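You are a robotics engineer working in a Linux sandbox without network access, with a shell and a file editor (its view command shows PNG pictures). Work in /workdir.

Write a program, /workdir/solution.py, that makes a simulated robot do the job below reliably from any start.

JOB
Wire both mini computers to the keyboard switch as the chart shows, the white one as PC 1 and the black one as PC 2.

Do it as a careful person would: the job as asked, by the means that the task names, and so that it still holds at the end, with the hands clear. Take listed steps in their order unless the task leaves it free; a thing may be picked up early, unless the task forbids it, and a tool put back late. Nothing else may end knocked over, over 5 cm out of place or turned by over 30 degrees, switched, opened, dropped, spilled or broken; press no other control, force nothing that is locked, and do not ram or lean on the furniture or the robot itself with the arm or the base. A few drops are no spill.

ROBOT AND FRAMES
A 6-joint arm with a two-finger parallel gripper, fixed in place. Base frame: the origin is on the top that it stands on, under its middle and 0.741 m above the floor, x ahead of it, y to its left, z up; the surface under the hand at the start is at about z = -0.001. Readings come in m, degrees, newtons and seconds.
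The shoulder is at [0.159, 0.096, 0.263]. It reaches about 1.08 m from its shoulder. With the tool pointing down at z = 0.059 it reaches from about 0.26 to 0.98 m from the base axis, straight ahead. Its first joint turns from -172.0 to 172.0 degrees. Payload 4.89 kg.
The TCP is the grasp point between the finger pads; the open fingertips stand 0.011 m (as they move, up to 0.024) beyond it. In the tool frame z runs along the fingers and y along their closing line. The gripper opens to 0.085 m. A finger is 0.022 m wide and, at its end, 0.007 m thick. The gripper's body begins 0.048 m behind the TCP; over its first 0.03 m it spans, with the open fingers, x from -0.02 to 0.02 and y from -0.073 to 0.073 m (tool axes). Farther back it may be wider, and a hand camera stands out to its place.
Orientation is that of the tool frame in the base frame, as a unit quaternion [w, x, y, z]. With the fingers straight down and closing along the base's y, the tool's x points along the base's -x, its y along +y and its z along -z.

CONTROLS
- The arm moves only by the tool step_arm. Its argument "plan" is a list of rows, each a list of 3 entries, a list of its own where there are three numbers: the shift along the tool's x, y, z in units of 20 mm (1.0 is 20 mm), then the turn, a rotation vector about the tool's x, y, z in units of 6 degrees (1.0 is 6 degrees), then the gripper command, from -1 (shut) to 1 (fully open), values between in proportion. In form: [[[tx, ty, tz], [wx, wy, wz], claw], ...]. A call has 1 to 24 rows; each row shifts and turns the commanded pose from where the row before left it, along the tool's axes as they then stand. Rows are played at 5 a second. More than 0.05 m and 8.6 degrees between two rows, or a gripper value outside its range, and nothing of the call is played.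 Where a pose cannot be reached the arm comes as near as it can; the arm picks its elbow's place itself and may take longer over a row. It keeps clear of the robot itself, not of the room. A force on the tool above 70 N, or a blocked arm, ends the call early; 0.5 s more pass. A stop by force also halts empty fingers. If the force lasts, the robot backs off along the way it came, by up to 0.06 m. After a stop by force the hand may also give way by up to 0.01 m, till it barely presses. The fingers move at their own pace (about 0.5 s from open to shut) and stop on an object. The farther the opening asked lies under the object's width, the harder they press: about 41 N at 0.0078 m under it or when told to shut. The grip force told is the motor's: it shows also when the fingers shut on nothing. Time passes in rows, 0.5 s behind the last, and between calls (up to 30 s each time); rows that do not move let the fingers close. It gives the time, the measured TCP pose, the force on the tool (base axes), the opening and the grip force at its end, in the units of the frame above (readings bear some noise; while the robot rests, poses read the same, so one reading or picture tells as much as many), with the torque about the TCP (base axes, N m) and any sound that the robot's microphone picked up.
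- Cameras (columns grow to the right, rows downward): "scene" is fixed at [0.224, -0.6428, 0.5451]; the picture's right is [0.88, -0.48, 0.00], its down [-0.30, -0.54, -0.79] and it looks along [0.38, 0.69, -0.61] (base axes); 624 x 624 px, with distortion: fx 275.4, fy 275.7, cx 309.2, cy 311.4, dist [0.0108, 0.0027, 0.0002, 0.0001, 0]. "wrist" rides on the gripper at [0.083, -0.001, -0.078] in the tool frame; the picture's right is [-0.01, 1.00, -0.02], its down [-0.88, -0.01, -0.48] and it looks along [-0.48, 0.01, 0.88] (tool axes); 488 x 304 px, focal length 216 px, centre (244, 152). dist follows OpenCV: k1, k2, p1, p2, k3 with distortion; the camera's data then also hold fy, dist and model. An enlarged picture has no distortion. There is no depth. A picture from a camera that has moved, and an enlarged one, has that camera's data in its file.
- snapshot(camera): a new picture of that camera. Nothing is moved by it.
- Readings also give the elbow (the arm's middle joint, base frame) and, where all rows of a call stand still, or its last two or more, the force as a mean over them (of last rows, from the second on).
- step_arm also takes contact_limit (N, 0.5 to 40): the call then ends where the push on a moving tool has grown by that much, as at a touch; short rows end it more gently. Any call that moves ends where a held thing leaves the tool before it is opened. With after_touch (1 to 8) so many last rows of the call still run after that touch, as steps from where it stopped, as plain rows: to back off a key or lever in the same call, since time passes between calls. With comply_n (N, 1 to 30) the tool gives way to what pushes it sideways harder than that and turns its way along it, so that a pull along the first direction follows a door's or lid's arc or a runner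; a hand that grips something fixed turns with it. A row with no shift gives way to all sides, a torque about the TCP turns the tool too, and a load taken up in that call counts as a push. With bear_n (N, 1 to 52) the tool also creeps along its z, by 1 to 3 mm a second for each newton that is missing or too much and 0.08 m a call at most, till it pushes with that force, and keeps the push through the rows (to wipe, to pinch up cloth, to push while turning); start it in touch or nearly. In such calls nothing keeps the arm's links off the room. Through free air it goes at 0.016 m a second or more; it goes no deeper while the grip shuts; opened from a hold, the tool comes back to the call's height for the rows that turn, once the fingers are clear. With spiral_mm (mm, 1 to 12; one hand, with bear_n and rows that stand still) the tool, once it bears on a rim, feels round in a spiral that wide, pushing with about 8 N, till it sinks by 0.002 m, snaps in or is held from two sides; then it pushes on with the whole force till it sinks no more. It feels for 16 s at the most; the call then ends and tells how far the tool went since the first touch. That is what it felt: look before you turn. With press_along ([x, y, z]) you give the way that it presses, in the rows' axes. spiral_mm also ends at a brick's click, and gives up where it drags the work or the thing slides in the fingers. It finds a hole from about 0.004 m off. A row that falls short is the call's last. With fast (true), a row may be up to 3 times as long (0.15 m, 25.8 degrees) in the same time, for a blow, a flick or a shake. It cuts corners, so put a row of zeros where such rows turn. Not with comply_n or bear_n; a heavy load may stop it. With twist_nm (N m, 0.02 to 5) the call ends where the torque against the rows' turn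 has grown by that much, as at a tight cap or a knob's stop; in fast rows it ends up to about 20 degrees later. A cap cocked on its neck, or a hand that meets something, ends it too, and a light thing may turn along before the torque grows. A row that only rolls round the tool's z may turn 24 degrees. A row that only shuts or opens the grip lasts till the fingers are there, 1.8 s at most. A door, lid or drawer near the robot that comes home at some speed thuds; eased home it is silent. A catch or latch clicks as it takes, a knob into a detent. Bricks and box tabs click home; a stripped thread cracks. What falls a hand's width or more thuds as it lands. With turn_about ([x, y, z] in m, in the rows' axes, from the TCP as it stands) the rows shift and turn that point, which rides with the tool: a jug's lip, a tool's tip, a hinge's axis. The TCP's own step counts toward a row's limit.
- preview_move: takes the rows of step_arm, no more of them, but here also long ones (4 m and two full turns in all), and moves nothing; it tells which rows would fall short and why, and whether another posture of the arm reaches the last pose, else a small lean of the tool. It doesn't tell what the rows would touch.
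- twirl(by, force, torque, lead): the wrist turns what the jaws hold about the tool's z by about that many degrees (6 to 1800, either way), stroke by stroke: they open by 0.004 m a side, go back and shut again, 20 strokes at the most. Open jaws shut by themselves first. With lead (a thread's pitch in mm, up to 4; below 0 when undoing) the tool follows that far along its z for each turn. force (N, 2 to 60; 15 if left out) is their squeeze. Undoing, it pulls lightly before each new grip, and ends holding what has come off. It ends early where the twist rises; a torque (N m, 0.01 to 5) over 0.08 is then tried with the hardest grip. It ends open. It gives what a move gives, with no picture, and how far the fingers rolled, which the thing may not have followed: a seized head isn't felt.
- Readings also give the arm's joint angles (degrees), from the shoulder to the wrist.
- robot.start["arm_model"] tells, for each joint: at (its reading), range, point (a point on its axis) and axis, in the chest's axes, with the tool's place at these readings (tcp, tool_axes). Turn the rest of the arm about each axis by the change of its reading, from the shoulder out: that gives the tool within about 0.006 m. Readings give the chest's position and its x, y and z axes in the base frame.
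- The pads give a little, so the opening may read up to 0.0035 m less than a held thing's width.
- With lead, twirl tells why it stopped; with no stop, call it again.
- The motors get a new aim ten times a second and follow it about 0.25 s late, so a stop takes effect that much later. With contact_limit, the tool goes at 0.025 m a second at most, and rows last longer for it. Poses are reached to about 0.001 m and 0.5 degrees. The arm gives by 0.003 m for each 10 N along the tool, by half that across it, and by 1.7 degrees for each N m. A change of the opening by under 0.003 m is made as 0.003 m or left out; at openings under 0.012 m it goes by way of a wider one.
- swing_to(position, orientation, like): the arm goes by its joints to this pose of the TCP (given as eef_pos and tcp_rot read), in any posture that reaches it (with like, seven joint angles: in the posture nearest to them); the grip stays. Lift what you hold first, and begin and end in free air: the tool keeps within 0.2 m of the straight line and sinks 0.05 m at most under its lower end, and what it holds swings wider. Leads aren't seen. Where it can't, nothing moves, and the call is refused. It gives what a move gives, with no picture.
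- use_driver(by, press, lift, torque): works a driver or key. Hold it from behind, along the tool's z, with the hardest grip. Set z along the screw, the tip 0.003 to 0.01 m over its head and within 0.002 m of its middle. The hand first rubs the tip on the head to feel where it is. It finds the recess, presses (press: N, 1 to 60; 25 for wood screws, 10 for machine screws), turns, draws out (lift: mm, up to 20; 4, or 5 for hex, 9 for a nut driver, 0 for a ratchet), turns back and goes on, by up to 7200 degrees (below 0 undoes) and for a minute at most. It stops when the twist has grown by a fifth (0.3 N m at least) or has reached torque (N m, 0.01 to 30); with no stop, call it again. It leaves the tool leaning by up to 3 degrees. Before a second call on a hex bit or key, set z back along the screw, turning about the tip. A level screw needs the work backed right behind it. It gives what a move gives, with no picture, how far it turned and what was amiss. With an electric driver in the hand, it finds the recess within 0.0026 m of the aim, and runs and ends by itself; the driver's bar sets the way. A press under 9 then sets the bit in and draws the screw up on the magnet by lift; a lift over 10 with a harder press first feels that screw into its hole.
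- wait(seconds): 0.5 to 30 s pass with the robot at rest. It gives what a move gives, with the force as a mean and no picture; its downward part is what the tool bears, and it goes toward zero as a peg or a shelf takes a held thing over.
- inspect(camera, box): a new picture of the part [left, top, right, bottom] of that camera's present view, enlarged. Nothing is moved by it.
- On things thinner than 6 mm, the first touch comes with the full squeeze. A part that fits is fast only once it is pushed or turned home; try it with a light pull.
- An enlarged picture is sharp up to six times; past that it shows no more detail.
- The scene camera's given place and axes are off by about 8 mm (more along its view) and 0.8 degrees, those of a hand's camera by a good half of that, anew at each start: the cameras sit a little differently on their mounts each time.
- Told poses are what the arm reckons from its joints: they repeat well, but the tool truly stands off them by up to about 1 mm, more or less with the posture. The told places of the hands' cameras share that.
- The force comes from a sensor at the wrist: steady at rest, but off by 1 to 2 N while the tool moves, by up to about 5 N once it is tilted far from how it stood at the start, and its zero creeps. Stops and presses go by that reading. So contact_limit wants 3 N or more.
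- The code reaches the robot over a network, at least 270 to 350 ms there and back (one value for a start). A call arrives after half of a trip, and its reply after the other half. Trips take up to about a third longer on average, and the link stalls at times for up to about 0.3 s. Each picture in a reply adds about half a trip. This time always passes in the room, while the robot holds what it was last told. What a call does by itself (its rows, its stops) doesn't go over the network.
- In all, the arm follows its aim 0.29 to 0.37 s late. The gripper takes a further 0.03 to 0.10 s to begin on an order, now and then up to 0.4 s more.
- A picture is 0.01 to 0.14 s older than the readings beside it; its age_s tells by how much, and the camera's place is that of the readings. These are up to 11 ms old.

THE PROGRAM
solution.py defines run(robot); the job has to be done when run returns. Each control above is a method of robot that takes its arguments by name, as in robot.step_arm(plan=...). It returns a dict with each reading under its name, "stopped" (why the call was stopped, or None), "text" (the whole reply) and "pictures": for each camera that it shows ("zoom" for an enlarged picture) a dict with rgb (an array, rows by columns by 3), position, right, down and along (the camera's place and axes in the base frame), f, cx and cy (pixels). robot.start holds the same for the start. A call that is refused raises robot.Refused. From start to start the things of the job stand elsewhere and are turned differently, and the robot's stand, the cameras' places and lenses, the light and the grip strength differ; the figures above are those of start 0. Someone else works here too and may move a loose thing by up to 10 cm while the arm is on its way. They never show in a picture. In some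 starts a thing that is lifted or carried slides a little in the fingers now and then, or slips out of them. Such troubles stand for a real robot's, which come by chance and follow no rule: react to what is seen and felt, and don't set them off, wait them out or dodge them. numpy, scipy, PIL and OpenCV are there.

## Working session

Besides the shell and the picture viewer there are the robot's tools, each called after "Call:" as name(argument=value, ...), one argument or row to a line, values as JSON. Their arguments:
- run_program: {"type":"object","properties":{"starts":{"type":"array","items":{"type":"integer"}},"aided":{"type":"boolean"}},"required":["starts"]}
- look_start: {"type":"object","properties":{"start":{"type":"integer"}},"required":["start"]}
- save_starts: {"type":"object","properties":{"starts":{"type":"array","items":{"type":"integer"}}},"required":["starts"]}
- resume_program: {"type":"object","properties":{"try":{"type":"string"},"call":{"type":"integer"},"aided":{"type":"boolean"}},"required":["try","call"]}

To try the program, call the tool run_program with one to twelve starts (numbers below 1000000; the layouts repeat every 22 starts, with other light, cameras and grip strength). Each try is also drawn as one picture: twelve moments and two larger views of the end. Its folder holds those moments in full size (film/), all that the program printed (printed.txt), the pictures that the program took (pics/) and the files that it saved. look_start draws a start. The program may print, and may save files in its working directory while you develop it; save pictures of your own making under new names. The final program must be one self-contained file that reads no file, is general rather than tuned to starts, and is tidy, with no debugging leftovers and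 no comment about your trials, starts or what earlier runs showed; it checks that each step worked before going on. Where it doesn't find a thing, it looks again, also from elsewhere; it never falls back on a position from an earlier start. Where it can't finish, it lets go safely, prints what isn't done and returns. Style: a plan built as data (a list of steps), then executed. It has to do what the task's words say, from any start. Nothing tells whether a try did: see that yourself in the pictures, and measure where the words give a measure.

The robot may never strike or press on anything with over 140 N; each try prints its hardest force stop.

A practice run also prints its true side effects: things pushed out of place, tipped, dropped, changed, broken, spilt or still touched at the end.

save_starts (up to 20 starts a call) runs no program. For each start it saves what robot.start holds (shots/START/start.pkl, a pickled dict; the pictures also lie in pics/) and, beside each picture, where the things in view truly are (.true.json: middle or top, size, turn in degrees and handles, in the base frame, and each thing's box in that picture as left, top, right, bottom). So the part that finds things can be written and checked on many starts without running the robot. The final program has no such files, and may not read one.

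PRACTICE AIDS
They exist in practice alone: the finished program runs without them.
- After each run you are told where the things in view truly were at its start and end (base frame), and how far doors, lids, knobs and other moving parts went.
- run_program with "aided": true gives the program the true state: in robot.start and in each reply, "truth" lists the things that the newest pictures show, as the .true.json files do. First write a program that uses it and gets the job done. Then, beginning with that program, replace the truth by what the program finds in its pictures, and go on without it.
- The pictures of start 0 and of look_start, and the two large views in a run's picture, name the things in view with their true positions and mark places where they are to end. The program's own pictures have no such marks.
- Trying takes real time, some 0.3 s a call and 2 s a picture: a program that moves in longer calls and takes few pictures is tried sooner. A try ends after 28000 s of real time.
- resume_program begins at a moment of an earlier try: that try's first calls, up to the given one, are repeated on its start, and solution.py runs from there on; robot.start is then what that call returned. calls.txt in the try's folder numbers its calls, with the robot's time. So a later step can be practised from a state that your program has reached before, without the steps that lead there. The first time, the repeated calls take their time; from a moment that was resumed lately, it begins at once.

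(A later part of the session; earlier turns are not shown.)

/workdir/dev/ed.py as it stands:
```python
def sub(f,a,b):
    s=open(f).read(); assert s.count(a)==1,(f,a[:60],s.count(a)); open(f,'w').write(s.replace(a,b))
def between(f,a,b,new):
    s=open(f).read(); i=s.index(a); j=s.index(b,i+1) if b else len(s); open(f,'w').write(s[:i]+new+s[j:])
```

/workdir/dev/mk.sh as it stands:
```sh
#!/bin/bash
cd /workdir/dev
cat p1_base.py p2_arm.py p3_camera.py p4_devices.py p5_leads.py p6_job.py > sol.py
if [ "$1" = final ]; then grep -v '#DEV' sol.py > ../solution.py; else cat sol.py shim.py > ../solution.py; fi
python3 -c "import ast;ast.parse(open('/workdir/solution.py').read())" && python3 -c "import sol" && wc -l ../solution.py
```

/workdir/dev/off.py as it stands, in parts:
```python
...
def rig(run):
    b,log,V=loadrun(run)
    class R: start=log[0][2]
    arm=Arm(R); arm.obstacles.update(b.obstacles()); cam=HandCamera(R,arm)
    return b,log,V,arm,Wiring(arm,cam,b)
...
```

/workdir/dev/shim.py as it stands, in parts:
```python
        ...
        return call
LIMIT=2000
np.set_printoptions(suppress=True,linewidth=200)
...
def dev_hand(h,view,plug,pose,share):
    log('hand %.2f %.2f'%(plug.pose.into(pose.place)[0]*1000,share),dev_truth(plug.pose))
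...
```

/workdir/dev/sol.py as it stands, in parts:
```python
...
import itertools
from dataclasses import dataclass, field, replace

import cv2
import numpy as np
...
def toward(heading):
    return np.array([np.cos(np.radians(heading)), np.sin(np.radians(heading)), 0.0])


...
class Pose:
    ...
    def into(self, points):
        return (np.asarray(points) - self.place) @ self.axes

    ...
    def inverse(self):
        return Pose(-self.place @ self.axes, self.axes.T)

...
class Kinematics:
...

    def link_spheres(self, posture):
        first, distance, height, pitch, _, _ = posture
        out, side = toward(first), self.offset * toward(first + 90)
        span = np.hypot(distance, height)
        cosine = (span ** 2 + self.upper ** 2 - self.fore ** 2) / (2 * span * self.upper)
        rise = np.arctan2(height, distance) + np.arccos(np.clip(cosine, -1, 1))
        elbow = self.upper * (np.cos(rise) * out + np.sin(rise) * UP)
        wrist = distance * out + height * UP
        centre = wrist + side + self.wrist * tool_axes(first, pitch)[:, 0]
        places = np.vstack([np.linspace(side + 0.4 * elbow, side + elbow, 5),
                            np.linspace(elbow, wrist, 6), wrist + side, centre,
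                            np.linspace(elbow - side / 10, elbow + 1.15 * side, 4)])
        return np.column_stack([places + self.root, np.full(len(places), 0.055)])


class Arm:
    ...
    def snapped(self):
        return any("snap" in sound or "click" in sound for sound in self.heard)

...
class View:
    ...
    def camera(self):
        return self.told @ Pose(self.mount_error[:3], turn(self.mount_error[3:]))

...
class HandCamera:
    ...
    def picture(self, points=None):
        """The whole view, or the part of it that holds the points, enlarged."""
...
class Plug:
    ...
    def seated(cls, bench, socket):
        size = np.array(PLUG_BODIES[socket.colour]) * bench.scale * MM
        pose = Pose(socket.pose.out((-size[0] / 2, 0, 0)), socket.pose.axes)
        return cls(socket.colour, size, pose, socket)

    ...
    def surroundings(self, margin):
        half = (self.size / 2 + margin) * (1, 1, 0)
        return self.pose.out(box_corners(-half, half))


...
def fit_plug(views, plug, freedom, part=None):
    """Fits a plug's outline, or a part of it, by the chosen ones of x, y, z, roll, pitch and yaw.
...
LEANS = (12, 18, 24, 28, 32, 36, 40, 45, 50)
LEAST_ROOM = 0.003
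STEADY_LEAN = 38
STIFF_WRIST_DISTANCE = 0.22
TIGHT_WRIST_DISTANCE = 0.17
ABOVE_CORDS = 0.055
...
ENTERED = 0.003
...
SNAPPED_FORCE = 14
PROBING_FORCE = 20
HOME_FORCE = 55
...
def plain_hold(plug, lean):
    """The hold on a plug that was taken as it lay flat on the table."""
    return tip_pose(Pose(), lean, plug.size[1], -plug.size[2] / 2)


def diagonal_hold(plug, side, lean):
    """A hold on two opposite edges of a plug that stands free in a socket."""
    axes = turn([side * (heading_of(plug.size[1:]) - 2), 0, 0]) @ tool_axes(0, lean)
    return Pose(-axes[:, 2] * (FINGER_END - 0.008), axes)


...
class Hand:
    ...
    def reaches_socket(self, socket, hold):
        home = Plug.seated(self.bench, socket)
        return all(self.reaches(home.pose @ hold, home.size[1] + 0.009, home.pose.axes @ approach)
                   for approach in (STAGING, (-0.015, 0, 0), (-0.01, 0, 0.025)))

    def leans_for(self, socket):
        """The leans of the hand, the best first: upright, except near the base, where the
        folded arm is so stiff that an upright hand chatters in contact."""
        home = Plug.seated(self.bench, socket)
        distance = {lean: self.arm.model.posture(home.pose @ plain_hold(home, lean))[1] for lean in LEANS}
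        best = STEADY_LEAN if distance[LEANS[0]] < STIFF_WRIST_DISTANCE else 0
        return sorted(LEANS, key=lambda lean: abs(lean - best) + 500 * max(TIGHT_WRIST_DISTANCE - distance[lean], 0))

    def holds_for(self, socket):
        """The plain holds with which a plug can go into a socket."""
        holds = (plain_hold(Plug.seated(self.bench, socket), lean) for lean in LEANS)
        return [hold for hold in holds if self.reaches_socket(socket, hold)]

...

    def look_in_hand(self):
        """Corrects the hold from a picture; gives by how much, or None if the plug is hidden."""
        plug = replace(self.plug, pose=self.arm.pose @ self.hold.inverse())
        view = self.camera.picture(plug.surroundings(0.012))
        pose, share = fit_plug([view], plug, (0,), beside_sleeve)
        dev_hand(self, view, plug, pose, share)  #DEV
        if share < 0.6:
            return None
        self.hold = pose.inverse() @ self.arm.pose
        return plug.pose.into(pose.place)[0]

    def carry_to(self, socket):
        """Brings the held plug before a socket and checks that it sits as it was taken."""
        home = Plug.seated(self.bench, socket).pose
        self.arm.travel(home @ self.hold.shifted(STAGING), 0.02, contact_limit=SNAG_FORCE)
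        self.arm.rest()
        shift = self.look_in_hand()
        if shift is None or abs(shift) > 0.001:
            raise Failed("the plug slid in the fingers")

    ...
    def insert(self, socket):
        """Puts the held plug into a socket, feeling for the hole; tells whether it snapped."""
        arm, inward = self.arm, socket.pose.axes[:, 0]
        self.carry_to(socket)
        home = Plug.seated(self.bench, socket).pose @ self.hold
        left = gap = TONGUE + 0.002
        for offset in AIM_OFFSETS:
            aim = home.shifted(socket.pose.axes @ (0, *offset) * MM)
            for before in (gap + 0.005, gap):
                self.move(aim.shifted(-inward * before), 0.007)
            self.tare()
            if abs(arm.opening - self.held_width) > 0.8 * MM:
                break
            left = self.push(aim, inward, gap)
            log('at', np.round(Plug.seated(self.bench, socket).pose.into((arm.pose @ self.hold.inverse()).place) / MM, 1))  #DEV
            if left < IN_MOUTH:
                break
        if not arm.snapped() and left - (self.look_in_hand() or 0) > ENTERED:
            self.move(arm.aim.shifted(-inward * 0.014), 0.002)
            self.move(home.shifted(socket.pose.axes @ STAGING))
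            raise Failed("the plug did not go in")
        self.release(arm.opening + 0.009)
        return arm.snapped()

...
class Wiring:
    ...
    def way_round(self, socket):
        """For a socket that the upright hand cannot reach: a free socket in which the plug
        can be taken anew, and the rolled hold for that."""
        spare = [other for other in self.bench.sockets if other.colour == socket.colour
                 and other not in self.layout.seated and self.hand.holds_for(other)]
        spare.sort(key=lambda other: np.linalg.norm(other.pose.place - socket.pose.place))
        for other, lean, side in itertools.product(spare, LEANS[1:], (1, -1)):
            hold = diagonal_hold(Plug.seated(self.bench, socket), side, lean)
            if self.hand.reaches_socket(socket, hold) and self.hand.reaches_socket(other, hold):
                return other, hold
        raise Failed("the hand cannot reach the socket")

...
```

View /tmp/a.png

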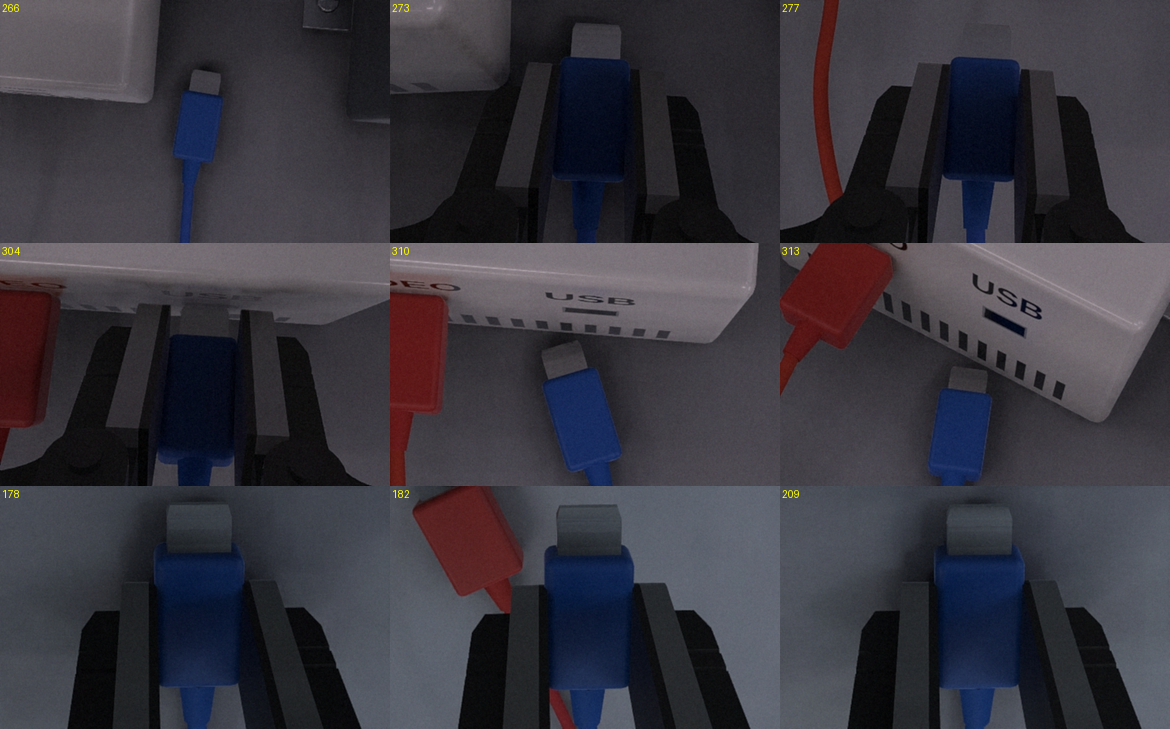

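```bash
cd /workdir/dev; grep -ho 'grip rise.*' ../runs/030_start16/out.txt | awk '{printf "%s ",$NF}'; for s in $(seq 10 21); do grep -m1 -ho 'grip rise.*' ../runs/030_start$s/out.txt | awk '{printf "%s ",$NF}'; done; echo; python3 - <<'E'
from ed import *
sub('p2_arm.py','''    def link_spheres(self, posture):''','''    def lever(self, posture, place):
        """The length of lever that an upward push at a place has on the wrist, with a little
        added for the stiffer shoulder."""
        out, side = toward(posture[0]), toward(posture[0] + 90)
        along, across = (place - self.root) @ out, (place - self.root) @ side
        return np.linalg.norm([along - posture[1], across - self.offset, along / 5])

    def link_spheres(self, posture):''')
between('p6_job.py','    def leans_for','    def holds_for','''    def leans_for(self, socket, hold_at=plain_hold):
        """The leans of the hand, the best first: upright, except near the base, where the
        folded arm is so stiff that it chatters in contact unless the wrist has some lever."""
        home, model = Plug.seated(self.bench, socket), self.arm.model

        def cost(lean):
            posture = model.posture(home.pose @ hold_at(home, lean))
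            return (lean + 1000 * max(STEADY_LEVER - model.lever(posture, socket.pose.place), 0)
                    + 500 * max(TIGHT_WRIST_DISTANCE - posture[1], 0))

        return sorted(LEANS, key=cost)

''')
sub('p6_job.py',"STEADY_LEAN = 38\nSTIFF_WRIST_DISTANCE = 0.22\n","STEADY_LEVER = 0.115\n")
sub('p6_job.py',"def diagonal_hold(plug, side, lean):","def diagonal_hold(plug, lean, side):")
sub('p6_job.py','''        for other, lean, side in itertools.product(spare, LEANS[1:], (1, -1)):
            hold = diagonal_hold(Plug.seated(self.bench, socket), side, lean)
            if self.hand.reaches_socket(socket, hold) and self.hand.reaches_socket(other, hold):
                return other, hold
''','''        for other, side in itertools.product(spare, (1, -1)):
            for lean in self.hand.leans_for(socket, partial(diagonal_hold, side=side)):
                hold = diagonal_hold(Plug.seated(self.bench, socket), lean, side)
                if self.hand.reaches_socket(socket, hold) and self.hand.reaches_socket(other, hold):
                    log('diagonal', lean)  #DEV
                    return other, hold
''')
sub('p1_base.py',"field, replace\n","field, replace\nfrom functools import partial\n")
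sub('p6_job.py',"PROBING_FORCE = 20","PROBING_FORCE = 14")
between('p6_job.py','    def look_in_hand','    def carry_to','''    def look_in_hand(self):
        """Corrects the hold from a picture; gives by how much, or None if the plug is hidden."""
        plug = replace(self.plug, pose=self.arm.pose @ self.hold.inverse())
        view = self.camera.picture(plug.surroundings(0.015))
        for slip in (0, 0.006, 0.011):
            pose, share = fit_plug([view], replace(plug, pose=plug.pose @ Pose((-slip, 0, 0))), (0,), beside_sleeve)
            dev_hand(self, view, plug, pose, share)  #DEV
            if share > 0.4:
                self.hold = pose.inverse() @ self.arm.pose
                return plug.pose.into(pose.place)[0]
        return None

''')
sub('p6_job.py','''        if not arm.snapped() and left - (self.look_in_hand() or 0) > ENTERED:
''','''        if not arm.snapped() and ((shift := self.look_in_hand()) is None or left - shift > ENTERED):
''')
E
./mk.sh; python3 - <<'E'
from off import *
import sol; sol.log=lambda *a:print(*a,end=' ')
for run in ['029_start%d'%s for s in (44,46,47,48,49,50,51,30,53)]+['030_start%d'%s for s in range(10,22)]:
    b,log,V,arm,w=rig(run); m=arm.model; print(run[-2:],end=': ')
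    for s in b.sockets[:5]:
        home=Plug.seated(b,s)
        l=next((l for l in w.hand.leans_for(s) if w.hand.reaches_socket(s,plain_hold(home,l))),None)
        h=plain_hold(home,l) if l else w.way_round(s)[1]
        print(l,'%.3f'%m.lever(m.posture(home.pose@h),s.pose.place),end=' | ')
    print()
E
```

```text
22N 22N 21N 22N 22N 22N 22N 22N 22N 94N 26N 30N 66N 28N 80N 22N 62N 38N 58N 55N 91N 
1908 ../solution.py
44: diagonal 36 None 0.124 | 45 0.131 | 36 0.121 | 12 0.102 | 12 0.115 | 
46: 45 0.130 | 40 0.114 | 12 0.102 | 12 0.112 | 12 0.124 | 
47: 40 0.116 | 40 0.124 | 12 0.115 | 12 0.124 | 12 0.135 | 
48: 45 0.130 | 40 0.112 | 12 0.096 | 12 0.106 | 12 0.119 | 
49: 50 0.153 | 40 0.120 | 12 0.111 | 12 0.120 | 12 0.132 | 
50: 50 0.155 | 36 0.113 | 12 0.117 | 12 0.125 | 12 0.137 | 
51: 40 0.114 | 40 0.121 | 12 0.110 | 12 0.120 | 12 0.132 | 
30: 40 0.112 | 40 0.117 | 12 0.099 | 12 0.109 | 12 0.123 | 
53: 40 0.122 | 36 0.118 | 12 0.120 | 12 0.129 | 12 0.141 | 
10: 40 0.111 | 40 0.116 | 12 0.102 | 12 0.112 | 12 0.125 | 
11: 50 0.153 | 40 0.122 | 12 0.114 | 12 0.123 | 12 0.134 | 
12: 40 0.114 | 40 0.121 | 12 0.106 | 12 0.116 | 12 0.129 | 
13: 40 0.111 | 40 0.116 | 12 0.100 | 12 0.110 | 12 0.124 | 
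14: 40 0.116 | 40 0.123 | 12 0.112 | 12 0.121 | 12 0.134 | 
15: 40 0.114 | 40 0.119 | 12 0.103 | 12 0.113 | 12 0.126 | 
16: 40 0.114 | 40 0.121 | 12 0.109 | 12 0.118 | 12 0.131 | 
17: 40 0.114 | 40 0.120 | 12 0.107 | 12 0.116 | 12 0.129 | 
18: 40 0.115 | 40 0.121 | 12 0.110 | 12 0.120 | 12 0.132 | 
19: 40 0.114 | 40 0.122 | 12 0.111 | 12 0.120 | 12 0.133 | 
20: 40 0.115 | 40 0.121 | 12 0.110 | 12 0.119 | 12 0.132 | 
21: diagonal 36 None 0.123 | 45 0.129 | 36 0.115 | 12 0.096 | 12 0.110 | 
```

```bash
cd /workdir/dev; python3 - <<'E'
from ed import *
sub('p6_job.py',"lean + 1000 * max(STEADY_LEVER","lean + 3000 * max(STEADY_LEVER")
sub('p6_job.py',"STEADY_LEVER = 0.115","STEADY_LEVER = 0.112")
E
./mk.sh; sed -i 's/^LIMIT=2000/LIMIT=1500/' ../solution.py
```

```text
1908 ../solution.py
```

Call:
run_program(
  starts=[21,43,12,16,26,22],
  aided=true,
)

```text
start 21: the program ran to its end; ended at 1211 s after 589 calls; force stops 4, the hardest at 74 N; side effects: none; picture: runs/031_start21/film.png
truly, at the start (base frame, m): red video lead middle [0.207, -0.328, -0.003]; red video plug middle [0.197, -0.249, 0.0], turned -56.0 degrees; red video plug middle [0.255, -0.195, 0.0], turned -18.0 degrees; blue usb lead middle [0.436, -0.272, 0.002]; blue usb plug middle [0.321, -0.18, -0.001], turned 46.0 degrees; blue usb plug middle [0.421, -0.196, 0.002], turned 36.0 degrees; red video lead middle [0.509, -0.277, -0.002]; red video plug middle [0.472, -0.16, 0.001], turned 1.0 degrees; red video plug middle [0.544, -0.159, 0.0], turned 0.0 degrees; blue usb lead middle [0.591, -0.291, -0.001]; blue usb plug middle [0.646, -0.196, -0.001], turned -62.0 degrees; blue usb plug middle [0.71, -0.231, -0.001], turned -51.0 degrees
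truly, at the end (base frame, m): red video lead middle [0.278, -0.181, 0.013]; red video plug middle [0.181, -0.071, 0.032], turned 0.0 degrees; red video plug middle [0.365, -0.07, 0.032], turned 0.0 degrees; blue usb lead middle [0.35, -0.163, 0.013]; blue usb plug middle [0.226, -0.069, 0.032], turned 1.0 degrees; blue usb plug middle [0.408, -0.069, 0.032], turned 0.0 degrees; red video lead middle [0.527, -0.167, 0.012]; red video plug middle [0.468, -0.069, 0.032], turned 0.0 degrees; red video plug middle [0.651, -0.067, 0.032], turned 0.0 degrees; blue usb lead middle [0.604, -0.178, 0.014]; blue usb plug middle [0.512, -0.068, 0.032], turned 0.0 degrees; blue usb plug middle [0.696, -0.066, 0.032], turned 0.0 degrees
the video socket of the white computer: the hand met something or lost its load
the video socket of the white computer: something lay under a finger
Done: all eight plugs are home.
real 1177 cpu 70

start 43: the program ran to its end; ended at 848 s after 443 calls; force stops 0; side effects: none; picture: runs/031_start43/film.png
truly, at the start (base frame, m): red video lead middle [0.207, -0.328, -0.003]; red video plug middle [0.197, -0.249, 0.0], turned -56.0 degrees; red video plug middle [0.255, -0.195, 0.0], turned -18.0 degrees; blue usb lead middle [0.437, -0.272, 0.002]; blue usb plug middle [0.321, -0.18, -0.001], turned 46.0 degrees; blue usb plug middle [0.421, -0.197, 0.002], turned 36.0 degrees; red video lead middle [0.509, -0.277, -0.002]; red video plug middle [0.472, -0.16, 0.001], turned 1.0 degrees; red video plug middle [0.544, -0.159, 0.0], turned 0.0 degrees; blue usb lead middle [0.591, -0.291, -0.001]; blue usb plug middle [0.646, -0.196, -0.001], turned -62.0 degrees; blue usb plug middle [0.71, -0.231, -0.001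], turned -50.0 degrees
truly, at the end (base frame, m): red video lead middle [0.278, -0.181, 0.013]; red video plug middle [0.181, -0.071, 0.032], turned 0.0 degrees; red video plug middle [0.365, -0.07, 0.032], turned 0.0 degrees; blue usb lead middle [0.349, -0.163, 0.012]; blue usb plug middle [0.226, -0.069, 0.032], turned 1.0 degrees; blue usb plug middle [0.408, -0.069, 0.032], turned 1.0 degrees; red video lead middle [0.527, -0.167, 0.012]; red video plug middle [0.469, -0.069, 0.032], turned 0.0 degrees; red video plug middle [0.651, -0.067, 0.032], turned 0.0 degrees; blue usb lead middle [0.604, -0.178, 0.014]; blue usb plug middle [0.512, -0.068, 0.032], turned 0.0 degrees; blue usb plug middle [0.696, -0.066, 0.032], turned 1.0 degrees
Done: all eight plugs are home.
real 870 cpu 40

start 12: the program ran to its end; ended at 823 s after 448 calls; force stops 0; side effects: none; picture: runs/031_start12/film.png
truly, at the start (base frame, m): red video lead middle [0.363, 0.229, 0.0]; red video plug middle [0.206, 0.201, 0.003], turned 99.0 degrees; red video plug middle [0.301, 0.309, 0.003], turned 94.0 degrees; blue usb lead middle [0.322, 0.403, 0.0]; blue usb plug middle [0.223, 0.35, 0.002], turned 89.0 degrees; blue usb plug middle [0.19, 0.41, 0.002], turned 105.0 degrees; red video lead middle [0.393, 0.508, 0.001]; red video plug middle [0.313, 0.405, 0.004], turned 130.0 degrees; red video plug middle [0.258, 0.517, 0.003], turned 112.0 degrees; blue usb lead middle [0.378, 0.764, 0.0]; blue usb plug middle [0.295, 0.709, 0.002], turned 94.0 degrees; blue usb plug middle [0.256, 0.711, 0.002], turned 125.0 degrees; wiring chart middle [-0.067, 0.434, 0.128], turned 83.0 degrees
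truly, at the end (base frame, m): red video lead middle [0.285, 0.291, 0.016]; red video plug middle [0.169, 0.214, 0.037], turned 87.0 degrees; red video plug middle [0.179, 0.395, 0.037], turned 87.0 degrees; blue usb lead middle [0.288, 0.347, 0.018]; blue usb plug middle [0.17, 0.262, 0.037], turned 87.0 degrees; blue usb plug middle [0.18, 0.441, 0.037], turned 87.0 degrees; red video lead middle [0.302, 0.585, 0.017]; red video plug middle [0.185, 0.504, 0.037], turned 87.0 degrees; red video plug middle [0.194, 0.683, 0.037], turned 87.0 degrees; blue usb lead middle [0.303, 0.633, 0.017]; blue usb plug middle [0.186, 0.55, 0.037], turned 87.0 degrees; blue usb plug middle [0.195, 0.731, 0.037], turned 87.0 degrees
the USB socket of PC 1: the plug slid in the fingers
Done: all eight plugs are home.
real 800 cpu 46

start 16: the program ran to its end; ended at 754 s after 399 calls; force stops 0; side effects: none; picture: runs/031_start16/film.png
truly, at the start (base frame, m): red video lead middle [0.274, 0.154, -0.003]; red video plug middle [0.154, 0.213, 0.001], turned 77.0 degrees; red video plug middle [0.216, 0.238, 0.001], turned 51.0 degrees; blue usb lead middle [0.255, 0.31, -0.003]; blue usb plug middle [0.113, 0.326, 0.0], turned 65.0 degrees; blue usb plug middle [0.174, 0.342, 0.0], turned 92.0 degrees; red video lead middle [0.253, 0.634, -0.003]; red video plug middle [0.223, 0.556, 0.001], turned 96.0 degrees; red video plug middle [0.105, 0.593, 0.001], turned 95.0 degrees; blue usb lead middle [0.284, 0.65, 0.0]; blue usb plug middle [0.148, 0.67, 0.0], turned 79.0 degrees; blue usb plug middle [0.211, 0.718, 0.0], turned 36.0 degrees
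truly, at the end (base frame, m): red video lead middle [0.232, 0.324, 0.013]; red video plug middle [0.127, 0.23, 0.033], turned 94.0 degrees; red video plug middle [0.116, 0.413, 0.033], turned 94.0 degrees; blue usb lead middle [0.227, 0.382, 0.013]; blue usb plug middle [0.124, 0.275, 0.032], turned 94.0 degrees; blue usb plug middle [0.113, 0.457, 0.033], turned 94.0 degrees; red video lead middle [0.214, 0.615, 0.012]; red video plug middle [0.11, 0.517, 0.033], turned 94.0 degrees; red video plug middle [0.098, 0.699, 0.032], turned 94.0 degrees; blue usb lead middle [0.209, 0.668, 0.013]; blue usb plug middle [0.106, 0.56, 0.032], turned 94.0 degrees; blue usb plug middle [0.094, 0.743, 0.033], turned 93.0 degrees; wiring chart middle [-0.125, 0.575, 0.13], turned 95.0 degrees
Done: all eight plugs are home.
real 743 cpu 40

start 26: the program ran to its end; ended at 836 s after 435 calls; force stops 0; side effects: none; picture: runs/031_start26/film.png
truly, at the start (base frame, m): red video lead middle [0.38, -0.345, 0.002]; red video plug middle [0.298, -0.227, 0.005], turned 42.0 degrees; red video plug middle [0.378, -0.258, 0.005], turned 45.0 degrees; blue usb lead middle [0.44, -0.199, 0.002]; blue usb plug middle [0.369, -0.091, 0.004], turned 27.0 degrees; blue usb plug middle [0.417, -0.09, 0.004], turned 28.0 degrees; red video lead middle [0.556, -0.211, 0.002]; red video plug middle [0.528, -0.116, 0.005], turned -32.0 degrees; red video plug middle [0.56, -0.082, 0.005], turned 10.0 degrees; blue usb lead middle [0.718, -0.139, 0.002]; blue usb plug middle [0.705, -0.035, 0.004], turned -26.0 degrees; blue usb plug middle [0.793, -0.018, 0.004], turned -22.0 degrees
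truly, at the end (base frame, m): red video lead middle [0.332, -0.166, 0.019]; red video plug middle [0.236, -0.064, 0.037], turned 6.0 degrees; red video plug middle [0.419, -0.047, 0.037], turned 5.0 degrees; blue usb lead middle [0.387, -0.161, 0.018]; blue usb plug middle [0.281, -0.059, 0.037], turned 5.0 degrees; blue usb plug middle [0.463, -0.042, 0.037], turned 5.0 degrees; red video lead middle [0.627, -0.139, 0.018]; red video plug middle [0.523, -0.037, 0.037], turned 6.0 degrees; red video plug middle [0.704, -0.02, 0.038], turned 5.0 degrees; blue usb lead middle [0.671, -0.134, 0.019]; blue usb plug middle [0.566, -0.033, 0.037], turned 6.0 degrees; blue usb plug middle [0.749, -0.014, 0.037], turned 5.0 degrees
Done: all eight plugs are home.
real 791 cpu 44

start 22: the program ran to its end; ended at 809 s after 440 calls; force stops 0; side effects: none; picture: runs/031_start22/film.png
truly, at the start (base frame, m): red video lead middle [0.207, -0.296, 0.001]; red video plug middle [0.273, -0.165, 0.005], turned -43.0 degrees; red video plug middle [0.301, -0.269, 0.005], turned -14.0 degrees; blue usb lead middle [0.373, -0.242, 0.001]; blue usb plug middle [0.328, -0.122, 0.004], turned 10.0 degrees; blue usb plug middle [0.418, -0.127, 0.004], turned -16.0 degrees; red video lead middle [0.54, -0.248, 0.003]; red video plug middle [0.505, -0.128, 0.005], turned -12.0 degrees; red video plug middle [0.59, -0.138, 0.005], turned 1.0 degrees; blue usb lead middle [0.633, -0.324, 0.001]; blue usb plug middle [0.585, -0.196, 0.004], turned 10.0 degrees; blue usb plug middle [0.733, -0.23, 0.004], turned -32.0 degrees; wiring chart middle [0.471, 0.137, 0.13], turned -3.0 degrees
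truly, at the end (base frame, m): red video lead middle [0.284, -0.214, 0.017]; red video plug middle [0.206, -0.098, 0.036], turned -3.0 degrees; red video plug middle [0.39, -0.109, 0.036], turned -3.0 degrees; blue usb lead middle [0.34, -0.216, 0.017]; blue usb plug middle [0.251, -0.1, 0.036], turned -3.0 degrees; blue usb plug middle [0.433, -0.111, 0.036], turned -4.0 degrees; red video lead middle [0.583, -0.23, 0.019]; red video plug middle [0.493, -0.115, 0.036], turned -3.0 degrees; red video plug middle [0.675, -0.125, 0.036], turned -3.0 degrees; blue usb lead middle [0.617, -0.232, 0.018]; blue usb plug middle [0.536, -0.117, 0.036], turned -3.0 degrees; blue usb plug middle [0.72, -0.127, 0.037], turned -3.0 degrees; wiring chart middle [0.471, 0.137, 0.13], turned -3.0 degrees
Done: all eight plugs are home.
real 788 cpu 41
```

```bash
cd /workdir/dev; ls; ls ../runs | tail -20; wc -l p*.py; cat mk.sh; cat b2.sh
```

```text
b2.sh
brief.sh
cal0.pkl
cal0b.pkl
chat.pkl
e1.py
e10.py
e2.py
e3.py
e4.py
e5.py
e6.py
e7.py
e8.py
e9.py
ed.py
geo.py
mk.sh
mont.py
off.py
p1_base.py
p2_arm.py
p3_camera.py
p4_devices.py
p5_leads.py
p6_job.py
p6_old.py.bak
plot.py
q.py
shim.py
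sol.py
t1.py
t2.py
t3.py
t4.py
t5.py
t6.py
t7.py
t8.py
xlib.py
xlib2.py
029_start51
029_start53
030_start10
030_start11
030_start12
030_start13
030_start14
030_start15
030_start16
030_start17
030_start18
030_start19
030_start20
030_start21
031_start12
031_start16
031_start21
031_start22
031_start26
031_start43
  101 p1_base.py
  228 p2_arm.py
  111 p3_camera.py
  362 p4_devices.py
  287 p5_leads.py
  769 p6_job.py
   13 plot.py
 1871 total
#!/bin/bash
cd /workdir/dev
cat p1_base.py p2_arm.py p3_camera.py p4_devices.py p5_leads.py p6_job.py > sol.py
if [ "$1" = final ]; then grep -v '#DEV' sol.py > ../solution.py; else cat sol.py shim.py > ../solution.py; fi
python3 -c "import ast;ast.parse(open('/workdir/solution.py').read())" && python3 -c "import sol" && wc -l ../solution.py
#!/bin/bash
# only the steps that were not plain
./brief.sh "$@" | sed -E 's/ [0-9]\.[0-9]{2} [0-9]\.[0-9]{2} dz [-0-9.]+ \[[^]]*\]( t90)?//g; s/ g6.0//; s/\/[0-9]+s / /; s/ \| G[-0-9.]+(\([-0-9.]+\))?( |$)/ /g;s/ \| G[-0-9.]+(\([-0-9.]+\))?( |$)/ /g' | awk '/^$/{next} {n=gsub(/ P-?[0-9]/,"&"); if(!/^#/ && n==1 && /\*/ && !/</ && !/\?/){match($0,/L[0-9]+/); l=substr($0,RSTART,RLENGTH); match($0,/\/[0-9]+\*/); printf "%s%s ", l, substr($0,RSTART,RLENGTH); next} print (/^#/?"\n":"") $0}' | cut -c1-${W:-420}
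```

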